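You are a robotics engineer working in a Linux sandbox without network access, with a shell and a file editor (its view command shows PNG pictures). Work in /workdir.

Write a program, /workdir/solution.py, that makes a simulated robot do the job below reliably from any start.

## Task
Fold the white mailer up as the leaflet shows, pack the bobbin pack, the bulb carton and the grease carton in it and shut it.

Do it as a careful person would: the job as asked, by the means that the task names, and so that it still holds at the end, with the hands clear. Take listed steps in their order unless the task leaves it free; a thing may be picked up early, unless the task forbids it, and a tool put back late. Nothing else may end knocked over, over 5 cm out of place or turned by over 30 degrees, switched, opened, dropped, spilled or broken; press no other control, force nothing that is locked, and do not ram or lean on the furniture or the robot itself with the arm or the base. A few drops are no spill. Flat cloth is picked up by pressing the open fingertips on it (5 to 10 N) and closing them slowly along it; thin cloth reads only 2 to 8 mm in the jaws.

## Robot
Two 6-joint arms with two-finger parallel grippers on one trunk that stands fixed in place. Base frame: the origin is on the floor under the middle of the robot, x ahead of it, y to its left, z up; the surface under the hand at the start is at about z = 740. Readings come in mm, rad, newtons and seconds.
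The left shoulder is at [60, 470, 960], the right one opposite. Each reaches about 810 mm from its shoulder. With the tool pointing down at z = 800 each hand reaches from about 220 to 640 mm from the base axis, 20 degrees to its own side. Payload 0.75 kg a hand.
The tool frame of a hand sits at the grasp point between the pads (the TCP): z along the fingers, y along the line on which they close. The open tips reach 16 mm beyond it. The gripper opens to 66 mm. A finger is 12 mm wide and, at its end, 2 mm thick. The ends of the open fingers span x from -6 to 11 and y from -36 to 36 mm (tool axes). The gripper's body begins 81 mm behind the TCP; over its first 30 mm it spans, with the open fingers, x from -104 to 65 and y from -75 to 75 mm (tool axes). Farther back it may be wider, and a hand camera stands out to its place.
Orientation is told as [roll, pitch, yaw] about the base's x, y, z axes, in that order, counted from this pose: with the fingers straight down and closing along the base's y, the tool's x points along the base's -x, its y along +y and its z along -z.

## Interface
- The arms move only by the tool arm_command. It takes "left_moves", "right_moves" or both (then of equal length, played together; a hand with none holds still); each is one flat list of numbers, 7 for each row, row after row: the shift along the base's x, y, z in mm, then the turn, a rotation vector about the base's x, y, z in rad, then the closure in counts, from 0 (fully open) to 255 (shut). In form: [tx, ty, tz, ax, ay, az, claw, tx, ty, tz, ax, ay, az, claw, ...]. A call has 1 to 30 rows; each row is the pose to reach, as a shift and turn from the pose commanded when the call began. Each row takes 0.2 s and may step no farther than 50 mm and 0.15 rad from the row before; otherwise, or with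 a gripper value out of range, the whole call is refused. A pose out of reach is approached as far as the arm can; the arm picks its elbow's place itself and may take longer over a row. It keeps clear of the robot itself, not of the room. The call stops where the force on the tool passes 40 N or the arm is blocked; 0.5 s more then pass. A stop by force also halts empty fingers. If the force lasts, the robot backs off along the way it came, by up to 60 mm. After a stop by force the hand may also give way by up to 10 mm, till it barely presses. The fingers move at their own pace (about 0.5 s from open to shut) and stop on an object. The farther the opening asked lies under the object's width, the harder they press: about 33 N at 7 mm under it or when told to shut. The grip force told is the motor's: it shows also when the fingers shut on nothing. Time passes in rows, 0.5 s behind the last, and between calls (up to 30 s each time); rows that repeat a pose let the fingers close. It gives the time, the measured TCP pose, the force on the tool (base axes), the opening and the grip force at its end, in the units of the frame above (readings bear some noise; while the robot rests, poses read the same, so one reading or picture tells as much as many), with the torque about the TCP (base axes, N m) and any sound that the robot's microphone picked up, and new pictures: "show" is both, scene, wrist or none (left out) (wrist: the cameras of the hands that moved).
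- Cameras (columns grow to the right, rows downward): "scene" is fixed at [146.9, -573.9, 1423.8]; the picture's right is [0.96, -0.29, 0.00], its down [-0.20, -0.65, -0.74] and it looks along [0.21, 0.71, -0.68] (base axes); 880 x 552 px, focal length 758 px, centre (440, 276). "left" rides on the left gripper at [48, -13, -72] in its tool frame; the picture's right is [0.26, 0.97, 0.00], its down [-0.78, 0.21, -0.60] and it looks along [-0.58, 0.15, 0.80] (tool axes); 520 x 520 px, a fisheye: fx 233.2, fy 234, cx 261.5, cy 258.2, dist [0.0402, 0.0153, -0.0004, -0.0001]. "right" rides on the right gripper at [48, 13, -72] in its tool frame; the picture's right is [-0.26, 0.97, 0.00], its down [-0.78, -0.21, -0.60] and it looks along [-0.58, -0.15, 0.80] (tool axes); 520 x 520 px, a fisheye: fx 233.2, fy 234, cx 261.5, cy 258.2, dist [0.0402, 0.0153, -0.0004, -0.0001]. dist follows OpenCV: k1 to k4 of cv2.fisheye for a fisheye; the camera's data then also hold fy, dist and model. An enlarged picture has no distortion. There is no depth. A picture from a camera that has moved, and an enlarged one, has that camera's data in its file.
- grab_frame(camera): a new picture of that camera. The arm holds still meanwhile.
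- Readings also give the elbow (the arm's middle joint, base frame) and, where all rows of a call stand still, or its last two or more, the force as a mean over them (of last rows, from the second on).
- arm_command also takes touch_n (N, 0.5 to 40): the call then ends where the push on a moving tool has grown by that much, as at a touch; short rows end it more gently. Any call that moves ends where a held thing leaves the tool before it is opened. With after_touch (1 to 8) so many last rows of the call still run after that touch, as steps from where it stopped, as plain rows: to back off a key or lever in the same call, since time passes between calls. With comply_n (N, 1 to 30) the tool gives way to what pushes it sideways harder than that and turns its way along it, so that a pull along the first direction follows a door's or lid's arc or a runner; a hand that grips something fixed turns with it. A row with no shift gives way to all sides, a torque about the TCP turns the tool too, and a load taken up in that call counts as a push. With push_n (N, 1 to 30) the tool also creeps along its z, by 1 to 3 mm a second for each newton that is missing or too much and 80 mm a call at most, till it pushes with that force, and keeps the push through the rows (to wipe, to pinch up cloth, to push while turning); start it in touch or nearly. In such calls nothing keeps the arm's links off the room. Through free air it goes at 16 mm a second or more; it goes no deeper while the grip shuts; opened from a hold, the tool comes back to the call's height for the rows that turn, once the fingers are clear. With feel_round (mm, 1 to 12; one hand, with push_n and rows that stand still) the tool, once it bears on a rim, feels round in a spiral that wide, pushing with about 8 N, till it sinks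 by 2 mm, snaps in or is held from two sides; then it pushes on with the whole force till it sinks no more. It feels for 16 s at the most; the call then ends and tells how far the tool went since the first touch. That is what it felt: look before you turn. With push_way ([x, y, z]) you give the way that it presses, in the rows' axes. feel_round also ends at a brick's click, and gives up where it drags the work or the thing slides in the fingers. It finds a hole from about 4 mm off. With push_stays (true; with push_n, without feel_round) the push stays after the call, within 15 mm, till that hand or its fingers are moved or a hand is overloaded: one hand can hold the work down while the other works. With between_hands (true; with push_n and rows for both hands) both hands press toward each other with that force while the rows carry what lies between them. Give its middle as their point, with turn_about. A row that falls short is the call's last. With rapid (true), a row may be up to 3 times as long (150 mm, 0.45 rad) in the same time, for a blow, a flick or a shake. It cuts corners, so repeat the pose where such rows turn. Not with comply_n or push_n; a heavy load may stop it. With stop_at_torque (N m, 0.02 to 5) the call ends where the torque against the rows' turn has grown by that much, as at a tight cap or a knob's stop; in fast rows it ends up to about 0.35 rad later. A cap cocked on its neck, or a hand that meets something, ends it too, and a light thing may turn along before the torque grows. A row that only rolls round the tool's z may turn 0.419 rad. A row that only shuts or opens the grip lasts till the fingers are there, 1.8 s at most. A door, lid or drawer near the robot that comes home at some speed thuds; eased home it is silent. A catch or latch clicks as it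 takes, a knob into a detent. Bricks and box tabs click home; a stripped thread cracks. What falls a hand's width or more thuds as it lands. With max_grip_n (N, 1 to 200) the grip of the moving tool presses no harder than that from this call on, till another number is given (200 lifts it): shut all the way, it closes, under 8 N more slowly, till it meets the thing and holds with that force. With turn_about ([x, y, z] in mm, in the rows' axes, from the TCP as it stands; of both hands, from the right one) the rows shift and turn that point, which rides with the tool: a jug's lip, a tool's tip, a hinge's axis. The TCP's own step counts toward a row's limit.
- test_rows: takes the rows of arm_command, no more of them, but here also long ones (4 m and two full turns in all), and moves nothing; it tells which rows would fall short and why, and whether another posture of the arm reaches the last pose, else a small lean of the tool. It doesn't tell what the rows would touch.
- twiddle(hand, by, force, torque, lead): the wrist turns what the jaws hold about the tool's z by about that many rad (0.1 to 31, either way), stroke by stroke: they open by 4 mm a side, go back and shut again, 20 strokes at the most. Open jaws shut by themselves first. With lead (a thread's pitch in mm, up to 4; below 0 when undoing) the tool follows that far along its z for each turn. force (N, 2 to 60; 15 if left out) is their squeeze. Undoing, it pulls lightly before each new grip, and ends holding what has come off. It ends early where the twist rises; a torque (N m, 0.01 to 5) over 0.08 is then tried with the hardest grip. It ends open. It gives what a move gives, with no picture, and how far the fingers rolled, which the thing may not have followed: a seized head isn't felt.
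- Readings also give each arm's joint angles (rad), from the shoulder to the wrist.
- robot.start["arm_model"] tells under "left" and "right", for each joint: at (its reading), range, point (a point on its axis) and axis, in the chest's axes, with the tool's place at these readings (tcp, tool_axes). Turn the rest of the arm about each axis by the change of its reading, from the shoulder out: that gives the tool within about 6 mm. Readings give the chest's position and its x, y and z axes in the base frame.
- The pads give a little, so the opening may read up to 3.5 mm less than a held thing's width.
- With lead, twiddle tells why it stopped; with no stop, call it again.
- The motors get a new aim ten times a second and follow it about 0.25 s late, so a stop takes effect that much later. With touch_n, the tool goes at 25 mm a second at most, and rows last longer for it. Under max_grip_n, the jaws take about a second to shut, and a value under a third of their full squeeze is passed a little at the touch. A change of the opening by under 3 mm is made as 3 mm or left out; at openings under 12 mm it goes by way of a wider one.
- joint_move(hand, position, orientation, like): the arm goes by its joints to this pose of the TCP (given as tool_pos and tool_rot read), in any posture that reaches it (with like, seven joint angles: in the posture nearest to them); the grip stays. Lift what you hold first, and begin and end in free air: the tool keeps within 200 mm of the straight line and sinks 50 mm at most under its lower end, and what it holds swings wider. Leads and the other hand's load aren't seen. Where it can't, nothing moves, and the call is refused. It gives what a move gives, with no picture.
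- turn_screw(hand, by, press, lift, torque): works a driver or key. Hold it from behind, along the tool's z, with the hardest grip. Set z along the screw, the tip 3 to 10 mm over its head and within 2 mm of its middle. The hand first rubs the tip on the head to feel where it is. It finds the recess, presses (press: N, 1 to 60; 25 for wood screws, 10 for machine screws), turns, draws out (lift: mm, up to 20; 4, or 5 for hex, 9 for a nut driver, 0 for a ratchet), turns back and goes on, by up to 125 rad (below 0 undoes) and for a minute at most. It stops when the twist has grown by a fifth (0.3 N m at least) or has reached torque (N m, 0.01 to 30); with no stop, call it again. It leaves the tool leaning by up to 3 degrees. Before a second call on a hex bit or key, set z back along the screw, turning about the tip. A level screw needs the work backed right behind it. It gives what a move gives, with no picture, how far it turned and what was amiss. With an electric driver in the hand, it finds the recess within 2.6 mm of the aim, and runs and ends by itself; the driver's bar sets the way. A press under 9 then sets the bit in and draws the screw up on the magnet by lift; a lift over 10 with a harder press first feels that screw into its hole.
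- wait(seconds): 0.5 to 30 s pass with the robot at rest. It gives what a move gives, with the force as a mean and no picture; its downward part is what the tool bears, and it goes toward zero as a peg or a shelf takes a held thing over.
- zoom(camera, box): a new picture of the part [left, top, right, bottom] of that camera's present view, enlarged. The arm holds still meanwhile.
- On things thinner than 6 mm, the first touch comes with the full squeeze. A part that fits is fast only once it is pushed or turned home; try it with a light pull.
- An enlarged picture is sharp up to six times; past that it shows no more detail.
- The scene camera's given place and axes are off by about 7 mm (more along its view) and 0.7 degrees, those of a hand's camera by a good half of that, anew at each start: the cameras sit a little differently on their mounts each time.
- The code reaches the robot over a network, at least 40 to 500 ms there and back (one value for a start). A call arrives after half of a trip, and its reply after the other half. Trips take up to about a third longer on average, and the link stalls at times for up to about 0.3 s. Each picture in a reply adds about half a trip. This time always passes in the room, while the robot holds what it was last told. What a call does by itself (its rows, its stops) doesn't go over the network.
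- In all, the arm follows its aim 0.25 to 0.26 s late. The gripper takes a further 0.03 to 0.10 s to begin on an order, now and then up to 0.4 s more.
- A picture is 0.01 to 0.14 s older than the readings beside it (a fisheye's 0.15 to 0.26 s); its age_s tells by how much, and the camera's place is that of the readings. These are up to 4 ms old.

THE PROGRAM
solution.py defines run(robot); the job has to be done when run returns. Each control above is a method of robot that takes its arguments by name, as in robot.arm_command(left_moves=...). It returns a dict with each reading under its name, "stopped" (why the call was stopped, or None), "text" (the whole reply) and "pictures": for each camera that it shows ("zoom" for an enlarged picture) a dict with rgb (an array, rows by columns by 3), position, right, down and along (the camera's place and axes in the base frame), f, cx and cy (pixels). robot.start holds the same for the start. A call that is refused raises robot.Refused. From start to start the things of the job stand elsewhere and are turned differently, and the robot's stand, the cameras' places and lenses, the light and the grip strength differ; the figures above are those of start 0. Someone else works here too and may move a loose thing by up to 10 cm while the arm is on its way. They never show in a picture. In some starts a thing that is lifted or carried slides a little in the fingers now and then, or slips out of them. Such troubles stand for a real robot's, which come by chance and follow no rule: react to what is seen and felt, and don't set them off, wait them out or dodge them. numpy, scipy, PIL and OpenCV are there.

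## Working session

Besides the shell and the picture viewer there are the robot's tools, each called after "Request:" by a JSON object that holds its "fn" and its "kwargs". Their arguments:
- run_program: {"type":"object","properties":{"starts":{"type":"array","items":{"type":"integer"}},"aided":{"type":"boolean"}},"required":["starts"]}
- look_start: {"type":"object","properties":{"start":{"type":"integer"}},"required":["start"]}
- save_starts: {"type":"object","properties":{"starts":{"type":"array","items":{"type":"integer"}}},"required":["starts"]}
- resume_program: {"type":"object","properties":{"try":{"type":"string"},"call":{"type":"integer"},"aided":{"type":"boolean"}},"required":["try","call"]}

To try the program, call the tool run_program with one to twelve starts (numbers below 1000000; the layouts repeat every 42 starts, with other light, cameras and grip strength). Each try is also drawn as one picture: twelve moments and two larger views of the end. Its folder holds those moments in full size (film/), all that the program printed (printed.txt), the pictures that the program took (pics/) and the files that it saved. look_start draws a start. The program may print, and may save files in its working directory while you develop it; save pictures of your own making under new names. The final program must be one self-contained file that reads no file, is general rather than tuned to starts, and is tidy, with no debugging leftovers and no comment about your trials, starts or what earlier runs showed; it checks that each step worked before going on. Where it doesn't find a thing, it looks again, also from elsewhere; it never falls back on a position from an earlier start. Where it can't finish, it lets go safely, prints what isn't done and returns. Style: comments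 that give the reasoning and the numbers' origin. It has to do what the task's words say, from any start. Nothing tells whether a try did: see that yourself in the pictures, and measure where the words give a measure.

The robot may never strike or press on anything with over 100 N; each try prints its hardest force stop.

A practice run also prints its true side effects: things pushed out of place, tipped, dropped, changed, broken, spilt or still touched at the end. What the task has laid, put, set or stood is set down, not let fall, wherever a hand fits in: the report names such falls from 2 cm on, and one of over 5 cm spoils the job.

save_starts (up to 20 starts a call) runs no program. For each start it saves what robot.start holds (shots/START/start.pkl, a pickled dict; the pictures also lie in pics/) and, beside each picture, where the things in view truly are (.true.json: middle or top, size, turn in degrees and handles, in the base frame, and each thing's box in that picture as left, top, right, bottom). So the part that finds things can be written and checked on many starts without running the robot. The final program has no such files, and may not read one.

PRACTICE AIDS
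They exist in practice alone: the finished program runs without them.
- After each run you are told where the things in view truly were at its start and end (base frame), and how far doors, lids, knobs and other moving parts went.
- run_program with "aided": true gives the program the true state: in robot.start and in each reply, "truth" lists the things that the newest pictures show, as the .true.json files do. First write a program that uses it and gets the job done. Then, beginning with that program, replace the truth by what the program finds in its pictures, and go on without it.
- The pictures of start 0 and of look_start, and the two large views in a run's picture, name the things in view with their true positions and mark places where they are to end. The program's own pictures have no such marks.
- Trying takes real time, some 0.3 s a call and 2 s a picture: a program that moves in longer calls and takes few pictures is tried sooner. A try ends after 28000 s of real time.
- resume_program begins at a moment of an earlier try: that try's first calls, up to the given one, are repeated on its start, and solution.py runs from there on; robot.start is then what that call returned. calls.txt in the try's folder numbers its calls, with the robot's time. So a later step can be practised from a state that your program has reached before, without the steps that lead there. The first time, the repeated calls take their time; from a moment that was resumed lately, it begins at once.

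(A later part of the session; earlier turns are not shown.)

Request:
{"fn": "run_program", "kwargs": {"starts": [32,33,34,35,62,72]}}

```text
start 32: the program ran to its end; ended at 1903 s after 667 calls; force stops 0; side effects: none; picture: runs/102_start32/film.png
truly, at the start (base frame, mm): white mailer middle [345.0, 169.0, 741.0], turned -76.0 degrees; bobbin pack middle [325.0, -146.0, 748.0], turned -74.0 degrees; white mailer inside top [349.0, 170.0, 743.0], turned -76.0 degrees; bulb carton middle [363.0, -64.0, 753.0], turned -87.0 degrees; grease carton middle [477.0, -107.0, 750.0], turned -6.0 degrees; white mailer right inner wall middle [385.0, 4.0, 741.0], turned to 0.0 degrees (shut 90.0, open 0.0); white mailer right wall top middle [378.0, 33.0, 741.0], turned to 0.0 degrees (shut 90.0, open 0.0); white mailer right front ear middle [292.0, 50.0, 741.0], turned to -0.0 degrees (shut 90.0, open 0.0); white mailer right outer wall middle [371.0, 62.0, 741.0], turned to -0.0 degrees (shut 90.0, open 0.0); white mailer left outer wall middle [319.0, 276.0, 741.0], turned to -0.0 degrees (shut 90.0, open 0.0); white mailer left back ear middle [397.0, 288.0, 741.0], turned to 0.0 degrees (shut 90.0, open 0.0); white mailer back wall middle [423.0, 188.0, 741.0], turned to -0.0 degrees (shut 90.0, open 0.0); white mailer left wall top middle [312.0, 305.0, 741.0], turned to 0.0 degrees (shut 90.0, open 0.0); white mailer right back ear middle [446.0, 87.0, 741.0], turned to 0.0 degrees (shut 90.0, open 0.0); white mailer left front ear middle [244.0, 251.0, 741.0], turned to -0.0 degrees (shut 90.0, open 0.0); white mailer front wall middle [267.0, 150.0, 741.0], turned to 0.0 degrees (shut 90.0, open 0.0)
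truly, at the end (base frame, mm): white mailer middle [355.0, 18.0, 741.0], turned -84.0 degrees; white mailer right wall top middle [364.0, -62.0, 795.0], turned to 86.3 degrees (shut 90.0, open 0.0); white mailer right outer wall middle [364.0, -65.0, 768.0], turned to 89.5 degrees (shut 90.0, open 0.0); white mailer right inner wall middle [364.0, -58.0, 769.0], turned to 92.9 degrees (shut 90.0, open 0.0); white mailer right lid wing middle [363.0, -54.0, 773.0], turned to 90.3 degrees (shut 90.0, open 0.0); white mailer left wall top middle [347.0, 98.0, 795.0], turned to 87.2 degrees (shut 90.0, open 0.0); white mailer lid middle [356.0, 18.0, 792.0], turned to 91.3 degrees (shut 90.0, open 0.0); white mailer front wall middle [301.0, 12.0, 768.0], turned to 89.2 degrees (shut 90.0, open 0.0); white mailer tuck flap middle [304.0, 12.0, 767.0], turned to 88.2 degrees (shut 90.0, open 0.0); white mailer left outer wall middle [346.0, 101.0, 768.0], turned to 89.5 degrees (shut 90.0, open 0.0); white mailer left inner wall middle [347.0, 94.0, 769.0], turned to 92.0 degrees (shut 90.0, open 0.0); white mailer left lid wing middle [348.0, 90.0, 773.0], turned to 89.8 degrees (shut 90.0, open 0.0); white mailer back wall middle [408.0, 24.0, 768.0], turned to 91.2 degrees (shut 90.0, open 0.0)
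truly, parts that move: white mailer right inner wall turns from 90 (shut) to 0 (open) degrees: 0 at the start, 0 to 109.3 on the way, 92.9 at the end; white mailer right wall top turns from 90 (shut) to 0 (open) degrees: 0 at the start, -1.1 to 89.2 on the way, 86.3 at the end; white mailer right front ear turns from 90 (shut) to 0 (open) degrees: -0 at the start, -21.6 to 138 on the way, 89.5 at the end; white mailer right outer wall turns from 90 (shut) to 0 (open) degrees: -0 at the start, -0.3 to 90.5 on the way, 89.5 at the end; white mailer left outer wall turns from 90 (shut) to 0 (open) degrees: -0 at the start, -0.2 to 90.4 on the way, 89.5 at the end; white mailer left back ear turns from 90 (shut) to 0 (open) degrees: 0 at the start, -27.8 to 139.3 on the way, 89.5 at the end; white mailer back wall turns from 90 (shut) to 0 (open) degrees: -0 at the start, -0.1 to 147.9 on the way, 91.2 at the end; white mailer left wall top turns from 90 (shut) to 0 (open) degrees: 0 at the start, 0 to 99.1 on the way, 87.2 at the end
The mailer is folded, packed and shut.

start 33: the program ran to its end; ended at 1828 s after 661 calls; force stops 0; side effects: none; picture: runs/102_start33/film.png
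truly, at the start (base frame, mm): white mailer middle [388.0, 215.0, 741.0], turned -81.0 degrees; bobbin pack middle [548.0, -233.0, 748.0], turned 20.0 degrees; white mailer inside top [392.0, 216.0, 743.0], turned -81.0 degrees; bulb carton middle [397.0, -116.0, 753.0], turned 169.0 degrees; grease carton middle [525.0, -84.0, 750.0], turned 161.0 degrees; white mailer back wall middle [468.0, 228.0, 741.0], turned to -0.0 degrees (shut 90.0, open 0.0); white mailer left outer wall middle [372.0, 324.0, 741.0], turned to -0.0 degrees (shut 90.0, open 0.0); white mailer front wall middle [309.0, 203.0, 741.0], turned to 0.0 degrees (shut 90.0, open 0.0); white mailer left back ear middle [451.0, 330.0, 741.0], turned to 0.0 degrees (shut 90.0, open 0.0); white mailer left wall top middle [367.0, 354.0, 741.0], turned to 0.0 degrees (shut 90.0, open 0.0); white mailer left front ear middle [294.0, 306.0, 741.0], turned to -0.0 degrees (shut 90.0, open 0.0); white mailer right outer wall middle [405.0, 107.0, 741.0], turned to -0.0 degrees (shut 90.0, open 0.0); white mailer right back ear middle [482.0, 125.0, 741.0], turned to 0.0 degrees (shut 90.0, open 0.0); white mailer left inner wall middle [363.0, 383.0, 741.0], turned to 0.0 degrees (shut 90.0, open 0.0); white mailer lid middle [546.0, 240.0, 741.0], turned to -0.0 degrees (shut 90.0, open 0.0); white mailer right front ear middle [326.0, 101.0, 741.0], turned to -0.0 degrees (shut 90.0, open 0.0)
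truly, at the end (base frame, mm): white mailer middle [360.0, 26.0, 741.0], turned -82.0 degrees; white mailer inside top [364.0, 26.0, 743.0], turned -82.0 degrees; white mailer right wall top middle [372.0, -54.0, 795.0], turned to 88.5 degrees (shut 90.0, open 0.0); white mailer right outer wall middle [373.0, -57.0, 768.0], turned to 89.5 degrees (shut 90.0, open 0.0); white mailer right inner wall middle [371.0, -50.0, 769.0], turned to 90.8 degrees (shut 90.0, open 0.0); white mailer right lid wing middle [371.0, -45.0, 773.0], turned to 91.1 degrees (shut 90.0, open 0.0); white mailer left wall top middle [349.0, 105.0, 795.0], turned to 87.9 degrees (shut 90.0, open 0.0); white mailer lid middle [361.0, 26.0, 792.0], turned to 91.3 degrees (shut 90.0, open 0.0); white mailer left outer wall middle [348.0, 108.0, 768.0], turned to 89.5 degrees (shut 90.0, open 0.0); white mailer front wall middle [307.0, 18.0, 768.0], turned to 89.3 degrees (shut 90.0, open 0.0); white mailer tuck flap middle [310.0, 18.0, 767.0], turned to 88.2 degrees (shut 90.0, open 0.0); white mailer left inner wall middle [349.0, 101.0, 769.0], turned to 91.3 degrees (shut 90.0, open 0.0); white mailer left lid wing middle [350.0, 97.0, 773.0], turned to 89.4 degrees (shut 90.0, open 0.0); white mailer back wall middle [413.0, 33.0, 768.0], turned to 91.2 degrees (shut 90.0, open 0.0)
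truly, parts that move: white mailer back wall turns from 90 (shut) to 0 (open) degrees: -0 at the start, -0.1 to 146.8 on the way, 91.2 at the end; white mailer left outer wall turns from 90 (shut) to 0 (open) degrees: -0 at the start, -0.2 to 89.9 on the way, 89.5 at the end; white mailer front wall turns from 90 (shut) to 0 (open) degrees: 0 at the start, 0 to 145.5 on the way, 89.3 at the end; white mailer left back ear turns from 90 (shut) to 0 (open) degrees: 0 at the start, -25.1 to 137.5 on the way, 89.5 at the end; white mailer left wall top turns from 90 (shut) to 0 (open) degrees: 0 at the start, 0 to 98.4 on the way, 87.9 at the end; white mailer left front ear turns from 90 (shut) to 0 (open) degrees: -0 at the start, -20.6 to 146.7 on the way, 89.5 at the end; white mailer right outer wall turns from 90 (shut) to 0 (open) degrees: -0 at the start, -0.2 to 90.2 on the way, 89.5 at the end; white mailer right back ear turns from 90 (shut) to 0 (open) degrees: 0 at the start, -25.1 to 143.7 on the way, 89.5 at the end
The mailer is folded, packed and shut.

start 34: the program ran to its end; ended at 1856 s after 662 calls; force stops 0; side effects: spares grease was dropped, not set down; grease carton was let fall 10 cm into its place; picture: runs/102_start34/film.png
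truly, at the start (base frame, mm): white mailer middle [300.0, 137.0, 741.0], turned -80.0 degrees; bobbin pack middle [437.0, -135.0, 748.0], turned -49.0 degrees; white mailer inside top [304.0, 137.0, 743.0], turned -80.0 degrees; bulb carton middle [300.0, -140.0, 753.0], turned 118.0 degrees; grease carton middle [501.0, -293.0, 750.0], turned -66.0 degrees; white mailer back wall middle [380.0, 150.0, 741.0], turned to -0.0 degrees (shut 90.0, open 0.0); white mailer right outer wall middle [319.0, 28.0, 741.0], turned to -0.0 degrees (shut 90.0, open 0.0); white mailer right back ear middle [396.0, 48.0, 741.0], turned to 0.0 degrees (shut 90.0, open 0.0); white mailer front wall middle [221.0, 123.0, 741.0], turned to 0.0 degrees (shut 90.0, open 0.0); white mailer right wall top middle [324.0, -1.0, 741.0], turned to 0.0 degrees (shut 90.0, open 0.0); white mailer lid middle [458.0, 163.0, 741.0], turned to -0.0 degrees (shut 90.0, open 0.0); white mailer right front ear middle [240.0, 22.0, 741.0], turned to -0.0 degrees (shut 90.0, open 0.0); white mailer left outer wall middle [282.0, 245.0, 741.0], turned to -0.0 degrees (shut 90.0, open 0.0); white mailer left back ear middle [361.0, 252.0, 741.0], turned to 0.0 degrees (shut 90.0, open 0.0); white mailer right lid wing middle [474.0, 74.0, 741.0], turned to 0.0 degrees (shut 90.0, open 0.0); white mailer right inner wall middle [329.0, -30.0, 741.0], turned to 0.0 degrees (shut 90.0, open 0.0)
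truly, at the end (base frame, mm): white mailer middle [353.0, 22.0, 741.0], turned -84.0 degrees; grease carton middle [291.0, -55.0, 750.0], turned 5.0 degrees; white mailer right wall top middle [362.0, -58.0, 795.0], turned to 88.7 degrees (shut 90.0, open 0.0); white mailer right outer wall middle [363.0, -61.0, 768.0], turned to 89.5 degrees (shut 90.0, open 0.0); white mailer right inner wall middle [362.0, -54.0, 769.0], turned to 90.5 degrees (shut 90.0, open 0.0); white mailer right lid wing middle [362.0, -50.0, 773.0], turned to 88.8 degrees (shut 90.0, open 0.0); white mailer left wall top middle [345.0, 102.0, 795.0], turned to 87.7 degrees (shut 90.0, open 0.0); white mailer lid middle [354.0, 22.0, 792.0], turned to 91.3 degrees (shut 90.0, open 0.0); white mailer left outer wall middle [344.0, 105.0, 768.0], turned to 89.5 degrees (shut 90.0, open 0.0); white mailer front wall middle [299.0, 16.0, 768.0], turned to 89.3 degrees (shut 90.0, open 0.0); white mailer tuck flap middle [302.0, 16.0, 767.0], turned to 88.2 degrees (shut 90.0, open 0.0); white mailer left inner wall middle [345.0, 98.0, 769.0], turned to 91.5 degrees (shut 90.0, open 0.0); white mailer left lid wing middle [346.0, 94.0, 773.0], turned to 89.5 degrees (shut 90.0, open 0.0); white mailer back wall middle [407.0, 28.0, 768.0], turned to 91.2 degrees (shut 90.0, open 0.0)
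truly, parts that move: white mailer back wall turns from 90 (shut) to 0 (open) degrees: -0 at the start, -0.1 to 146.4 on the way, 91.2 at the end; white mailer right outer wall turns from 90 (shut) to 0 (open) degrees: -0 at the start, -0.3 to 90.5 on the way, 89.5 at the end; white mailer right back ear turns from 90 (shut) to 0 (open) degrees: 0 at the start, -24 to 146.7 on the way, 89.5 at the end; white mailer front wall turns from 90 (shut) to 0 (open) degrees: 0 at the start, 0 to 145.7 on the way, 89.3 at the end; white mailer right wall top turns from 90 (shut) to 0 (open) degrees: 0 at the start, -1.1 to 94.3 on the way, 88.7 at the end; white mailer lid turns from 90 (shut) to 0 (open) degrees: -0 at the start, -2.9 to 91.4 on the way, 91.3 at the end; white mailer right front ear turns from 90 (shut) to 0 (open) degrees: -0 at the start, -21 to 141.4 on the way, 89.5 at the end; white mailer left outer wall turns from 90 (shut) to 0 (open) degrees: -0 at the start, -0.2 to 90.3 on the way, 89.5 at the end
Trying again: the front wall is not between the fingers.
The mailer is folded, packed and shut.

start 35: the program ran to its end; ended at 1804 s after 618 calls; force stops 0; side effects: none; picture: runs/102_start35/film.png
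truly, at the start (base frame, mm): white mailer middle [378.0, 144.0, 741.0], turned -121.0 degrees; bobbin pack middle [306.0, -113.0, 748.0], turned -66.0 degrees; white mailer inside top [382.0, 142.0, 743.0], turned -121.0 degrees; bulb carton middle [392.0, -75.0, 753.0], turned -169.0 degrees; grease carton middle [526.0, -184.0, 750.0], turned -94.0 degrees; white mailer front wall middle [309.0, 185.0, 741.0], turned to 0.0 degrees (shut 90.0, open 0.0); white mailer right front ear middle [257.0, 95.0, 741.0], turned to -0.0 degrees (shut 90.0, open 0.0); white mailer right outer wall middle [322.0, 49.0, 741.0], turned to -0.0 degrees (shut 90.0, open 0.0); white mailer right wall top middle [307.0, 24.0, 741.0], turned to 0.0 degrees (shut 90.0, open 0.0); white mailer right inner wall middle [292.0, -2.0, 741.0], turned to 0.0 degrees (shut 90.0, open 0.0); white mailer back wall middle [448.0, 102.0, 741.0], turned to -0.0 degrees (shut 90.0, open 0.0); white mailer left front ear middle [363.0, 273.0, 741.0], turned to -0.0 degrees (shut 90.0, open 0.0); white mailer right back ear middle [393.0, 14.0, 741.0], turned to 0.0 degrees (shut 90.0, open 0.0); white mailer left outer wall middle [435.0, 238.0, 741.0], turned to -0.0 degrees (shut 90.0, open 0.0); white mailer left wall top middle [450.0, 264.0, 741.0], turned to 0.0 degrees (shut 90.0, open 0.0); white mailer left back ear middle [499.0, 192.0, 741.0], turned to 0.0 degrees (shut 90.0, open 0.0)
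truly, at the end (base frame, mm): white mailer middle [363.0, 21.0, 741.0], turned -83.0 degrees; white mailer right wall top middle [373.0, -59.0, 795.0], turned to 86.6 degrees (shut 90.0, open 0.0); white mailer right outer wall middle [373.0, -62.0, 768.0], turned to 89.5 degrees (shut 90.0, open 0.0); white mailer right inner wall middle [372.0, -55.0, 769.0], turned to 92.6 degrees (shut 90.0, open 0.0); white mailer right lid wing middle [372.0, -50.0, 773.0], turned to 90.9 degrees (shut 90.0, open 0.0); white mailer left wall top middle [353.0, 101.0, 795.0], turned to 86.9 degrees (shut 90.0, open 0.0); white mailer lid middle [363.0, 21.0, 792.0], turned to 91.3 degrees (shut 90.0, open 0.0); white mailer front wall middle [309.0, 14.0, 768.0], turned to 89.3 degrees (shut 90.0, open 0.0); white mailer tuck flap middle [312.0, 15.0, 767.0], turned to 88.2 degrees (shut 90.0, open 0.0); white mailer left outer wall middle [353.0, 104.0, 768.0], turned to 89.5 degrees (shut 90.0, open 0.0); white mailer left inner wall middle [353.0, 97.0, 769.0], turned to 92.3 degrees (shut 90.0, open 0.0); white mailer left lid wing middle [354.0, 92.0, 773.0], turned to 90.0 degrees (shut 90.0, open 0.0); white mailer back wall middle [416.0, 28.0, 768.0], turned to 91.2 degrees (shut 90.0, open 0.0)
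truly, parts that move: white mailer front wall turns from 90 (shut) to 0 (open) degrees: 0 at the start, 0 to 145.5 on the way, 89.3 at the end; white mailer right front ear turns from 90 (shut) to 0 (open) degrees: -0 at the start, -20.4 to 136.5 on the way, 89.5 at the end; white mailer right outer wall turns from 90 (shut) to 0 (open) degrees: -0 at the start, -0.2 to 90.5 on the way, 89.5 at the end; white mailer right wall top turns from 90 (shut) to 0 (open) degrees: 0 at the start, -1.1 to 89.3 on the way, 86.6 at the end; white mailer right inner wall turns from 90 (shut) to 0 (open) degrees: 0 at the start, 0 to 109 on the way, 92.6 at the end; white mailer back wall turns from 90 (shut) to 0 (open) degrees: -0 at the start, -0.1 to 148.2 on the way, 91.2 at the end; white mailer left front ear turns from 90 (shut) to 0 (open) degrees: -0 at the start, -20.4 to 140.7 on the way, 89.5 at the end; white mailer right back ear turns from 90 (shut) to 0 (open) degrees: 0 at the start, -27.8 to 142 on the way, 89.5 at the end
The mailer is folded, packed and shut.

start 62: the program ran to its end; ended at 1947 s after 689 calls; force stops 0; side effects: none; picture: runs/102_start62/film.png
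truly, at the start (base frame, mm): white mailer middle [413.0, 266.0, 741.0], turned -93.0 degrees; bobbin pack middle [307.0, -29.0, 748.0], turned 67.0 degrees; white mailer inside top [417.0, 266.0, 743.0], turned -93.0 degrees; bulb carton middle [464.0, 18.0, 753.0], turned -118.0 degrees; grease carton middle [454.0, -61.0, 750.0], turned 59.0 degrees; white mailer left outer wall middle [420.0, 376.0, 741.0], turned to -0.0 degrees (shut 90.0, open 0.0); white mailer left wall top middle [421.0, 406.0, 741.0], turned to 0.0 degrees (shut 90.0, open 0.0); white mailer left back ear middle [498.0, 365.0, 741.0], turned to 0.0 degrees (shut 90.0, open 0.0); white mailer left inner wall middle [423.0, 435.0, 741.0], turned to 0.0 degrees (shut 90.0, open 0.0); white mailer left front ear middle [340.0, 374.0, 741.0], turned to -0.0 degrees (shut 90.0, open 0.0); white mailer back wall middle [494.0, 261.0, 741.0], turned to -0.0 degrees (shut 90.0, open 0.0); white mailer front wall middle [333.0, 271.0, 741.0], turned to 0.0 degrees (shut 90.0, open 0.0); white mailer left lid wing middle [579.0, 348.0, 741.0], turned to 0.0 degrees (shut 90.0, open 0.0); white mailer lid middle [572.0, 257.0, 741.0], turned to -0.0 degrees (shut 90.0, open 0.0); white mailer right inner wall middle [403.0, 97.0, 741.0], turned to 0.0 degrees (shut 90.0, open 0.0); white mailer right outer wall middle [407.0, 156.0, 741.0], turned to -0.0 degrees (shut 90.0, open 0.0)
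truly, at the end (base frame, mm): white mailer middle [357.0, 16.0, 741.0], turned -82.0 degrees; white mailer right wall top middle [368.0, -63.0, 795.0], turned to 86.5 degrees (shut 90.0, open 0.0); white mailer right outer wall middle [369.0, -66.0, 768.0], turned to 89.5 degrees (shut 90.0, open 0.0); white mailer right inner wall middle [368.0, -59.0, 769.0], turned to 92.7 degrees (shut 90.0, open 0.0); white mailer right lid wing middle [367.0, -55.0, 773.0], turned to 89.0 degrees (shut 90.0, open 0.0); white mailer lid middle [358.0, 16.0, 792.0], turned to 91.3 degrees (shut 90.0, open 0.0); white mailer left wall top middle [346.0, 96.0, 795.0], turned to 87.5 degrees (shut 90.0, open 0.0); white mailer front wall middle [303.0, 9.0, 768.0], turned to 89.3 degrees (shut 90.0, open 0.0); white mailer tuck flap middle [306.0, 9.0, 767.0], turned to 88.2 degrees (shut 90.0, open 0.0); white mailer left outer wall middle [346.0, 99.0, 768.0], turned to 89.5 degrees (shut 90.0, open 0.0); white mailer left inner wall middle [347.0, 92.0, 769.0], turned to 91.7 degrees (shut 90.0, open 0.0); white mailer left lid wing middle [348.0, 88.0, 773.0], turned to 88.9 degrees (shut 90.0, open 0.0); white mailer back wall middle [410.0, 24.0, 768.0], turned to 91.2 degrees (shut 90.0, open 0.0)
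truly, parts that move: white mailer left outer wall turns from 90 (shut) to 0 (open) degrees: -0 at the start, -0.2 to 90.5 on the way, 89.5 at the end; white mailer left wall top turns from 90 (shut) to 0 (open) degrees: 0 at the start, 0 to 99.1 on the way, 87.5 at the end; white mailer left back ear turns from 90 (shut) to 0 (open) degrees: 0 at the start, -26 to 137.2 on the way, 89.5 at the end; white mailer left inner wall turns from 90 (shut) to 0 (open) degrees: 0 at the start, -0.1 to 109.4 on the way, 91.7 at the end; white mailer left front ear turns from 90 (shut) to 0 (open) degrees: -0 at the start, -23.8 to 143.3 on the way, 89.5 at the end; white mailer back wall turns from 90 (shut) to 0 (open) degrees: -0 at the start, -0.1 to 147.1 on the way, 91.2 at the end; white mailer front wall turns from 90 (shut) to 0 (open) degrees: 0 at the start, 0 to 146.7 on the way, 89.3 at the end; white mailer left lid wing turns from 90 (shut) to 0 (open) degrees: 0 at the start, -15.9 to 150.7 on the way, 88.9 at the end
The mailer is folded, packed and shut.

start 72: the program ran to its end; ended at 2052 s after 691 calls; force stops 0; side effects: none; picture: runs/102_start72/film.png
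truly, at the start (base frame, mm): white mailer middle [350.0, 214.0, 741.0], turned -76.0 degrees; bobbin pack middle [334.0, -58.0, 748.0], turned 115.0 degrees; white mailer inside top [354.0, 215.0, 743.0], turned -76.0 degrees; bulb carton middle [472.0, -35.0, 753.0], turned 45.0 degrees; grease carton middle [454.0, -134.0, 750.0], turned -124.0 degrees; white mailer back wall middle [428.0, 235.0, 741.0], turned to -0.0 degrees (shut 90.0, open 0.0); white mailer left back ear middle [401.0, 334.0, 741.0], turned to 0.0 degrees (shut 90.0, open 0.0); white mailer left outer wall middle [323.0, 321.0, 741.0], turned to -0.0 degrees (shut 90.0, open 0.0); white mailer left wall top middle [315.0, 350.0, 741.0], turned to 0.0 degrees (shut 90.0, open 0.0); white mailer front wall middle [272.0, 194.0, 741.0], turned to 0.0 degrees (shut 90.0, open 0.0); white mailer lid middle [504.0, 254.0, 741.0], turned to -0.0 degrees (shut 90.0, open 0.0); white mailer left front ear middle [248.0, 295.0, 741.0], turned to -0.0 degrees (shut 90.0, open 0.0); white mailer left lid wing middle [483.0, 343.0, 741.0], turned to 0.0 degrees (shut 90.0, open 0.0); white mailer left inner wall middle [308.0, 378.0, 741.0], turned to 0.0 degrees (shut 90.0, open 0.0); white mailer right inner wall middle [392.0, 51.0, 741.0], turned to 0.0 degrees (shut 90.0, open 0.0); white mailer right front ear middle [299.0, 94.0, 741.0], turned to -0.0 degrees (shut 90.0, open 0.0)
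truly, at the end (base frame, mm): white mailer middle [370.0, 19.0, 741.0], turned -86.0 degrees; white mailer right wall top middle [376.0, -61.0, 795.0], turned to 87.4 degrees (shut 90.0, open 0.0); white mailer right outer wall middle [376.0, -64.0, 768.0], turned to 89.5 degrees (shut 90.0, open 0.0); white mailer right inner wall middle [375.0, -57.0, 769.0], turned to 91.8 degrees (shut 90.0, open 0.0); white mailer right lid wing middle [375.0, -52.0, 773.0], turned to 92.1 degrees (shut 90.0, open 0.0); white mailer lid middle [370.0, 19.0, 792.0], turned to 91.3 degrees (shut 90.0, open 0.0); white mailer left wall top middle [364.0, 99.0, 795.0], turned to 87.5 degrees (shut 90.0, open 0.0); white mailer front wall middle [315.0, 15.0, 768.0], turned to 89.3 degrees (shut 90.0, open 0.0); white mailer tuck flap middle [318.0, 16.0, 767.0], turned to 88.2 degrees (shut 90.0, open 0.0); white mailer left outer wall middle [363.0, 103.0, 768.0], turned to 89.5 degrees (shut 90.0, open 0.0); white mailer left inner wall middle [364.0, 96.0, 769.0], turned to 91.8 degrees (shut 90.0, open 0.0); white mailer left lid wing middle [364.0, 92.0, 773.0], turned to 88.8 degrees (shut 90.0, open 0.0); white mailer back wall middle [423.0, 23.0, 768.0], turned to 91.2 degrees (shut 90.0, open 0.0)
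truly, parts that move: white mailer back wall turns from 90 (shut) to 0 (open) degrees: -0 at the start, -0.1 to 147.5 on the way, 91.2 at the end; white mailer left back ear turns from 90 (shut) to 0 (open) degrees: 0 at the start, -27.2 to 142 on the way, 89.5 at the end; white mailer left outer wall turns from 90 (shut) to 0 (open) degrees: -0 at the start, -0.2 to 90.5 on the way, 89.5 at the end; white mailer left wall top turns from 90 (shut) to 0 (open) degrees: 0 at the start, 0 to 98.6 on the way, 87.5 at the end; white mailer front wall turns from 90 (shut) to 0 (open) degrees: 0 at the start, 0 to 145.5 on the way, 89.3 at the end; white mailer lid turns from 90 (shut) to 0 (open) degrees: -0 at the start, -1.3 to 91.4 on the way, 91.3 at the end; white mailer left front ear turns from 90 (shut) to 0 (open) degrees: -0 at the start, -20.4 to 142.4 on the way, 89.5 at the end; white mailer left lid wing turns from 90 (shut) to 0 (open) degrees: 0 at the start, -16.6 to 147.1 on the way, 88.8 at the end
The mailer is folded, packed and shut.
```

```bash
cd /workdir; ls runs/102_start34 runs/102_start34/pics | tr '\n' ' ' | cut -c1-3000; echo; sed -n 490,570p runs/102_start34/calls.txt | cut -c1-170; cat runs/102_start34/printed.txt
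```

```text
runs/102_start34: calls.txt film film.png pics printed.txt solution.py  runs/102_start34/pics: 000_left.json 000_left.png 000_right.json 000_right.png 000_scene.json 000_scene.png 003_left.json 003_left.png 004_right.json 004_right.png 009_left.json 009_left.png 010_right.json 010_right.png 017_left.json 017_left.png 023_left.json 023_left.png 027_left.json 027_left.png 031_left.json 031_left.png 035_left.json 035_left.png 042_left.json 042_left.png 045_left.json 045_left.png 054_right.json 054_right.png 056_right.json 056_right.png 061_right.json 061_right.png 064_right.json 064_right.png 068_right.json 068_right.png 070_right.json 070_right.png 073_right.json 073_right.png 078_left.json 078_left.png 079_right.json 079_right.png 083_left.json 083_left.png 084_right.json 084_right.png 090_right.json 090_right.png 107_left.json 107_left.png 120_left.json 120_left.png 125_left.json 125_left.png 128_left.json 128_left.png 132_left.json 132_left.png 135_left.json 135_left.png 139_left.json 139_left.png 142_left.json 142_left.png 147_left.json 147_left.png 153_right.json 153_right.png 155_right.json 155_right.png 159_right.json 159_right.png 162_right.json 162_right.png 164_right.json 164_right.png 168_right.json 168_right.png 171_right.json 171_right.png 176_left.json 176_left.png 177_right.json 177_right.png 180_left.json 180_left.png 181_right.json 181_right.png 187_left.json 187_left.png 191_left.json 191_left.png 192_right.json 192_right.png 215_left.json 215_left.png 216_right.json 216_right.png 239_left.json 239_left.png 240_right.json 240_right.png 256_left.json 256_left.png 257_right.json 257_right.png 259_right.json 259_right.png 269_right.json 269_right.png 275_left.json 275_left.png 276_right.json 276_right.png 288_left.json 288_left.png 289_right.json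 289_right.png 291_left.json 291_left.png 292_right.json 292_right.png 303_left.json 303_left.png 304_right.json 304_right.png 311_left.json 311_left.png 312_right.json 312_right.png 317_right.json 317_right.png 328_right.json 328_right.png 333_left.json 333_left.png 334_right.json 334_right.png 343_left.json 343_left.png 344_right.json 344_right.png 351_left.json 351_left.png 352_right.json 352_right.png 363_left.json 363_left.png 364_right.json 364_right.png 369_right.json 369_right.png 379_right.json 379_right.png 386_left.json 386_left.png 387_right.json 387_right.png 393_left.json 393_left.png 394_right.json 394_right.png 396_left.json 396_left.png 397_right.json 397_right.png 403_left.json 403_left.png 404_right.json 404_right.png 412_left.json 412_left.png 413_right.json 413_right.png 420_left.json 420_left.png 421_right.json 421_right.png 423_left.json 423_left.png 424_right.json 424_right.png 429_left.json 429_left.png 430_right.json 430_right.png 436_left.json 436_left.png 445_right.json 445_right.png 451_right.json 451_right.png 481_right.json 481_right.png 495_left.json 495_left.png 501_left.json 501_left.png 529_right.json 529_right.png 533_right.json 533_right.png 547_right.json

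490 1390.7 s arm_command
491 1391.9 s arm_command
492 1394.4 s arm_command
493 1394.5 s grab_frame
494 1397.7 s arm_command
495 1397.8 s grab_frame
496 1405.5 s arm_command
497 1409.7 s arm_command
498 1409.8 s grab_frame
499 1411.1 s arm_command
500 1411.9 s arm_command
501 1413.2 s arm_command
502 1414.8 s arm_command
503 1416.1 s arm_command
504 1423.4 s arm_command
505 1427.8 s arm_command
506 1429.5 s arm_command
507 1430.9 s arm_command
508 1433.4 s arm_command
509 1433.5 s grab_frame
510 1438.5 s arm_command
511 1438.6 s grab_frame
512 1446.4 s arm_command
513 1451.2 s arm_command
514 1451.3 s grab_frame
515 1452.8 s arm_command
516 1453.6 s arm_command
517 1454.6 s arm_command
518 1455.8 s arm_command
519 1457.4 s arm_command
520 1458.9 s arm_command
521 1466.6 s arm_command
522 1471.7 s arm_command
523 1473.5 s arm_command
524 1474.3 s arm_command
525 1475.7 s arm_command
526 1477.9 s arm_command
527 1478.0 s grab_frame
528 1486.9 s arm_command
529 1493.0 s arm_command
530 1493.1 s grab_frame
531 1496.0 s arm_command
532 1496.9 s arm_command
533 1497.8 s arm_command
534 1498.6 s arm_command
535 1499.4 s arm_command
536 1500.6 s arm_command
537 1501.5 s arm_command
538 1504.0 s arm_command
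539 1505.4 s arm_command
540 1507.3 s arm_command
541 1508.8 s arm_command
542 1510.6 s arm_command
543 1515.5 s arm_command
544 1520.9 s arm_command
545 1521.0 s grab_frame
546 1521.2 s grab_frame
547 1528.3 s arm_command
548 1534.6 s arm_command
549 1534.7 s grab_frame
550 1537.2 s arm_command
551 1538.0 s arm_command
552 1538.9 s arm_command
553 1539.8 s arm_command
554 1540.6 s arm_command
555 1541.9 s arm_command
556 1542.7 s arm_command
557 1546.8 s arm_command
558 1547.6 s arm_command
559 1549.7 s arm_command
560 1557.0 s arm_command
561 1563.2 s arm_command
562 1570.1 s arm_command
563 1573.8 s arm_command
564 1573.9 s grab_frame
565 1574.1 s grab_frame
566 1576.5 s arm_command
567 1577.3 s arm_command
568 1578.2 s arm_command
569 1579.1 s arm_command
570 1579.9 s arm_command
Trying again: the front wall is not between the fingers.
The mailer is folded, packed and shut.
```

View /workdir/runs/102_start34/film.png

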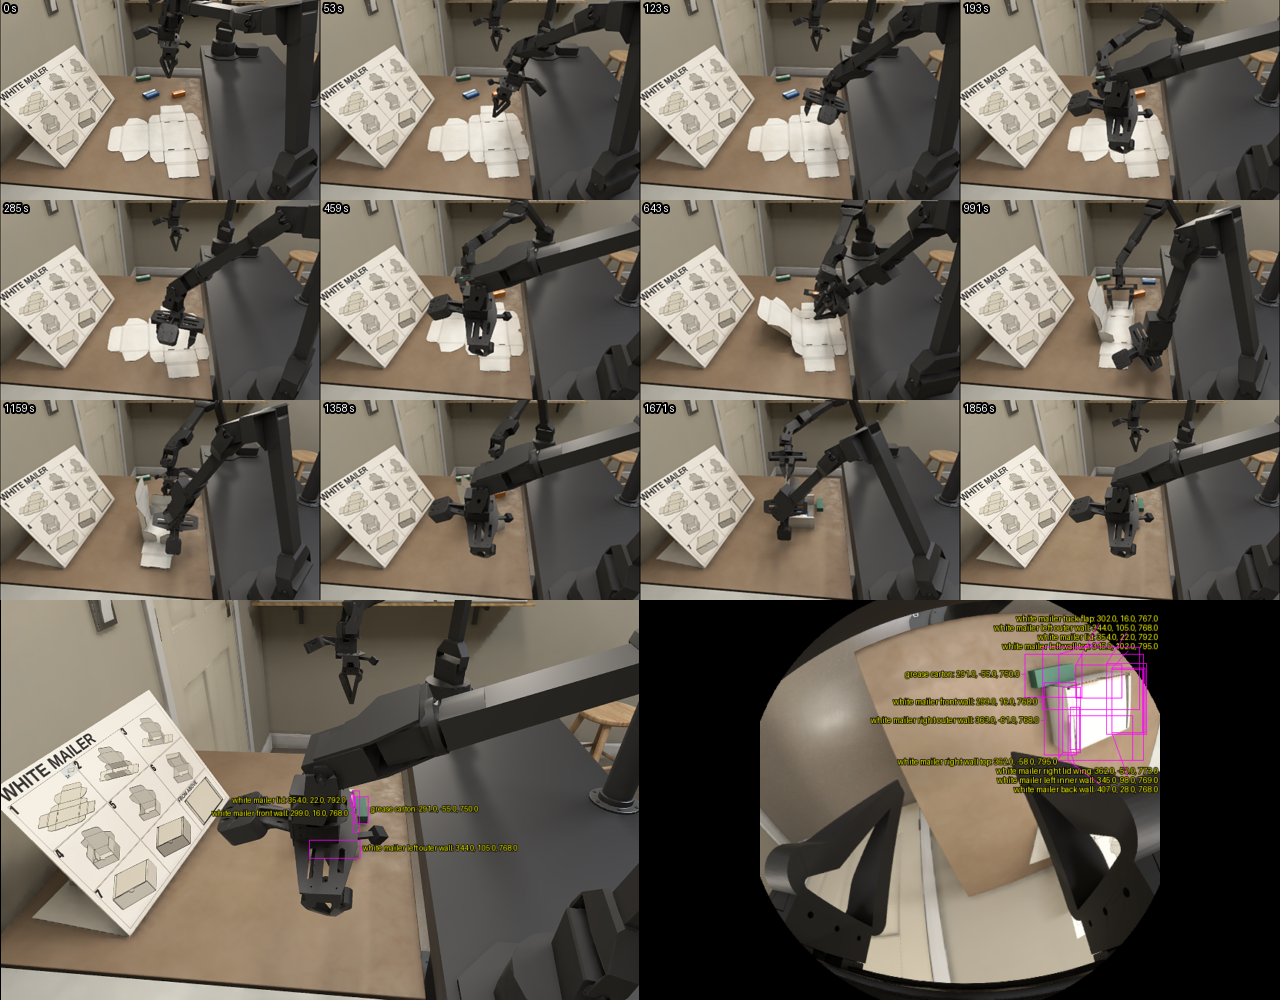

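```bash
cd /workdir && sed -n 60,200p src/p4_room.py; cat tmp/mosaic.py; cat tmp/t50.py
```

```text
        if self.foot is None:
            return np.full(points.shape[:-1], 1000.0)
        back, along, far, ends = self.foot
        return np.maximum(far - points @ back, np.maximum(ends[0] - points @ along, points @ along - ends[1]))

    def margin(self, points):
        """How far points on the table are from its edges and from the leaflet."""
        return np.minimum(self.before_leaflet(points),
                          np.minimum(points[..., 0] - max(self.front, SLAB[0]), points[..., 1] - self.right))


# name: (width, length, height), and the test for its print in a balanced picture: blue, green and orange.
# The tan table stays under 2.7 in r * r / (g * b) and over 0.77 in b / g; the latter still tells where red is clipped.
CARTONS = {
    "bobbin pack": ((48, 70, 17), lambda r, g, b: (b > 1.25 * r) & (b > 1.08 * g)),
    "grease carton": ((28, 80, 20), lambda r, g, b: (g > 1.12 * r) & (g > 1.02 * b)),
    "bulb carton": ((26, 62, 26), lambda r, g, b: (r * r > 2.8 * g * b) | (r > 0.95) & (b < 0.7 * g)),
}
CUBE = np.array([(x, y, z) for x in (-0.5, 0.5) for y in (-0.5, 0.5) for z in (0, 1)])
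COMPASS = np.array([(cos(a), sin(a)) for a in range(0, 360, 60)])
Spot = namedtuple("Spot", "view camera middle scale corner score")


class Carton(namedtuple("Carton", "name x y yaw size floor", defaults=[TABLE])):
    """A carton as it lies; `size` is its extent across (the way of `yaw`), along and up."""

    def world(self, points):
        return points * self.size @ about(Z, self.yaw).T + (self.x, self.y, self.floor)

    def twist(self, other):
        return (other.yaw - self.yaw + 90) % 180 - 90

    def matches(self, other):
        """Whether a grasp that was chosen for this place still suits the other."""
        shift = np.hypot(other.x - self.x, other.y - self.y)
        return shift < 15 and abs(self.twist(other)) < 15 and all(other.size == self.size)

    def cloud(self):
        steps = [np.linspace(0, 1, 2 + int(length / 7)) for length in self.size]
        return self.world(np.stack(np.meshgrid(*steps), -1).reshape(-1, 3) - (0.5, 0.5, 0))


def printed(view, name):
    return CARTONS[name][1](*np.moveaxis(view.rgb, 2, 0)) & (view.rgb.max(2) > 0.12) & (view.open > 0)


def spot_carton(view, name, floor):
    """A carton's rough place in one view, and a cut-out that tells how much each pixel speaks for it."""
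    size, own = CARTONS[name][0], printed(view, name)
    count, labels, stats, middles = cv2.connectedComponentsWithStats(cv2.dilate(own.astype(np.uint8), np.ones((7, 7))))
    areas = np.bincount(labels[own], minlength=count)
    for k in np.argsort(-areas)[:3]:
        middle = view.on_plane(middles[k], floor + size[2] / 2)
        scale = view.picture["f"] / np.linalg.norm(middle - view.camera()[0])      # pixels per mm
        # It must lie within the table's depth and be an eighth of the carton's top at least.
        if 150 < middle[0] < 850 and areas[k] > max(25, 0.12 * size[0] * size[1] * scale ** 2):
            break
    else:
        return None
    low, high = (np.clip(middles[k] + way * 85 * scale, 0, 520).astype(int) for way in (-1, 1))
    cut = np.s_[low[1]:high[1], low[0]:high[0]]
    rgb, shown = view.rgb[cut] + 0.01, view.open[cut] > 0
    tint = np.log(rgb[..., ::2] / rgb[..., 1:2])
    tan = shown & (view.kind[cut] < 0) & ~own[cut]
    score = np.where((view.hue[cut] < 0.07) & (rgb[..., 1] > 0.55), 0.6, 0)          # the white label
    if tan.any():
        score[np.linalg.norm(tint - np.median(tint[tan], axis=0), axis=2) < 0.12] = -1      # the table, lit or shaded
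    cv2.fillConvexPoly(score, cv2.convexHull(np.argwhere((own & (labels == k))[cut])[:, ::-1].astype(np.int32)), 0.6)
    for other in CARTONS:
        score[printed(view, other)[cut]] = 1 if other == name else -1
    score = cv2.morphologyEx(score, cv2.MORPH_CLOSE, np.ones((5, 5)))                # print blurs into tan at its rims
    return Spot(view, view.camera(), middle, scale, low, (score * shown).astype(np.float32))


def fit_carton(views, name, floor=TABLE):
    """Lay a carton's outline over its pixels in each view. Gives it, and how well it fits (1 at best), or None."""
    spots = [spot for spot in (spot_carton(view, name, floor) for view in views) if spot]
    if not spots:
        return None
    middle = max(spots, key=lambda spot: (spot.score == 1).sum()).middle
    spots = [spot for spot in spots if np.linalg.norm(spot.middle - middle) < 50]

    def covered(place, lying):
        """The score and the area inside the outline, in square mm."""
        corners, total = Carton(name, *place, lying, floor).world(CUBE), np.zeros(2)
        for spot in spots:
            inside = np.zeros(spot.score.shape, np.uint8)
            hull = cv2.convexHull(((spot.view.project(corners, spot.camera) - spot.corner) * 16).astype(np.int32))
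            cv2.fillConvexPoly(inside, hull, 255, cv2.LINE_AA, 4)
            total += vec(np.vdot(inside, spot.score), inside.sum()) / 255 / spot.scale ** 2
        return total

    fits = []
    # A carton that has fallen may lie on its side; its broad face is the likelier.
    for odds, order in ((1, (0, 1, 2)), (0.88, (2, 1, 0))):
        lying = vec(*CARTONS[name][0])[list(order)]
        place = max(((middle[0] + dx, middle[1] + dy, yaw) for dx, dy in [(0, 0), *(7 * COMPASS)]
                     for yaw in range(0, 180, 15)), key=lambda place: covered(place, lying)[0])
        simplex = place + np.vstack([np.zeros(3), np.diag([4, 4, 8])])
        fit = minimize(lambda place: -covered(place, lying)[0], place, method="Nelder-Mead",
                       options={"initial_simplex": simplex, "xatol": 0.3, "fatol": 3})
        fits.append((-odds * fit.fun, Carton(name, *fit.x, lying, floor), -fit.fun / covered(fit.x, lying)[1]))
    return max(fits, key=lambda fit: fit[0])[1:]
import sys,cv2,numpy as np
def mosaic(files,cols,w,out,labels=None):
    ims=[]
    for i,f in enumerate(files):
        im=cv2.imread(f) if isinstance(f,str) else f
        h=int(im.shape[0]*w/im.shape[1])
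        im=cv2.resize(im,(w,h),interpolation=cv2.INTER_AREA if w<im.shape[1] else cv2.INTER_CUBIC)
        if labels: cv2.putText(im,str(labels[i]),(5,18),0,0.55,(0,255,255),2)
        ims.append(im)
    H=max(i.shape[0] for i in ims)
    ims=[np.pad(i,((0,H-i.shape[0]),(0,0),(0,0))) for i in ims]
    while len(ims)%cols: ims.append(np.zeros_like(ims[0]))
    cv2.imwrite(out,np.vstack([np.hstack(ims[i:i+cols]) for i in range(0,len(ims),cols)]))
if __name__=='__main__':
    mosaic(sys.argv[4:],int(sys.argv[2]),int(sys.argv[3]),sys.argv[1],[f.split('/')[-1] for f in sys.argv[4:]])
from lib2 import *
from PIL import Image
def view_of(run,f,pkl='2.pkl',width=66):
    d=f'/workdir/runs/{run}/'; P2=pickle.load(open(d+pkl,'rb')); st=P2['start']; h=f.split('_')[-1]
    a=Arm(h,st); p=json.load(open(d+'pics/'+f+'.json')); p['rgb']=np.array(Image.open(d+'pics/'+f+'.png').convert('RGB')); p['position']=vec(*p['position'])
    rot=camera_axes(p)@a.lens[1].T; tcp=p['position']-rot@a.lens[0]; a.q=a.angles(tcp+rot@TIP,rot); a.width=width
    a.offsets,a.mount,a.white=(P2['arms'][h][k] for k in('offsets','mount','white'))
    return View(p,a,[a])
if __name__=='__main__':
    v=view_of('097_start20','570_right'); print(v.white,v.arm.white)
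    print(v.picture['rgb'][160,270],v.picture['rgb'][240,290],v.picture['rgb'][100,330],v.picture['rgb'][200,245])
    np.set_printoptions(precision=2)
    print(v.rgb[160,270],v.rgb[240,290],v.rgb[100,330])
    print(printed(v,'bulb carton').sum(),fit_carton([v],'bulb carton'))
    s=spot_carton(v,'bulb carton',TABLE)
    im=v.picture['rgb'][:,:,::-1].copy(); im[printed(v,'bulb carton')]=(255,0,255); cv2.imwrite('tmp/m.png',im)
```

```bash
cd /workdir && ls runs/102_start34/pics/*.png | sed 's/.*\///' | awk -F_ '$1>525' | tr '\n' ' '; cd runs/102_start34/pics; python3 /workdir/tmp/mosaic.py /workdir/tmp/m.png 3 440 $(ls *.png | awk -F_ '$1>545' | head -9)
```

```text
529_right.png 533_right.png 547_right.png 549_right.png 552_right.png 564_right.png 566_right.png 569_right.png 582_right.png 585_right.png 601_left.png 602_right.png 605_right.png 620_left.png 621_right.png 629_right.png 639_right.png 644_left.png 645_right.png 653_left.png 663_left.png 668_left.png 669_right.png 684_left.png 685_right.png 691_left.png 692_right.png 695_right.png 716_left.png 717_right.png 
```

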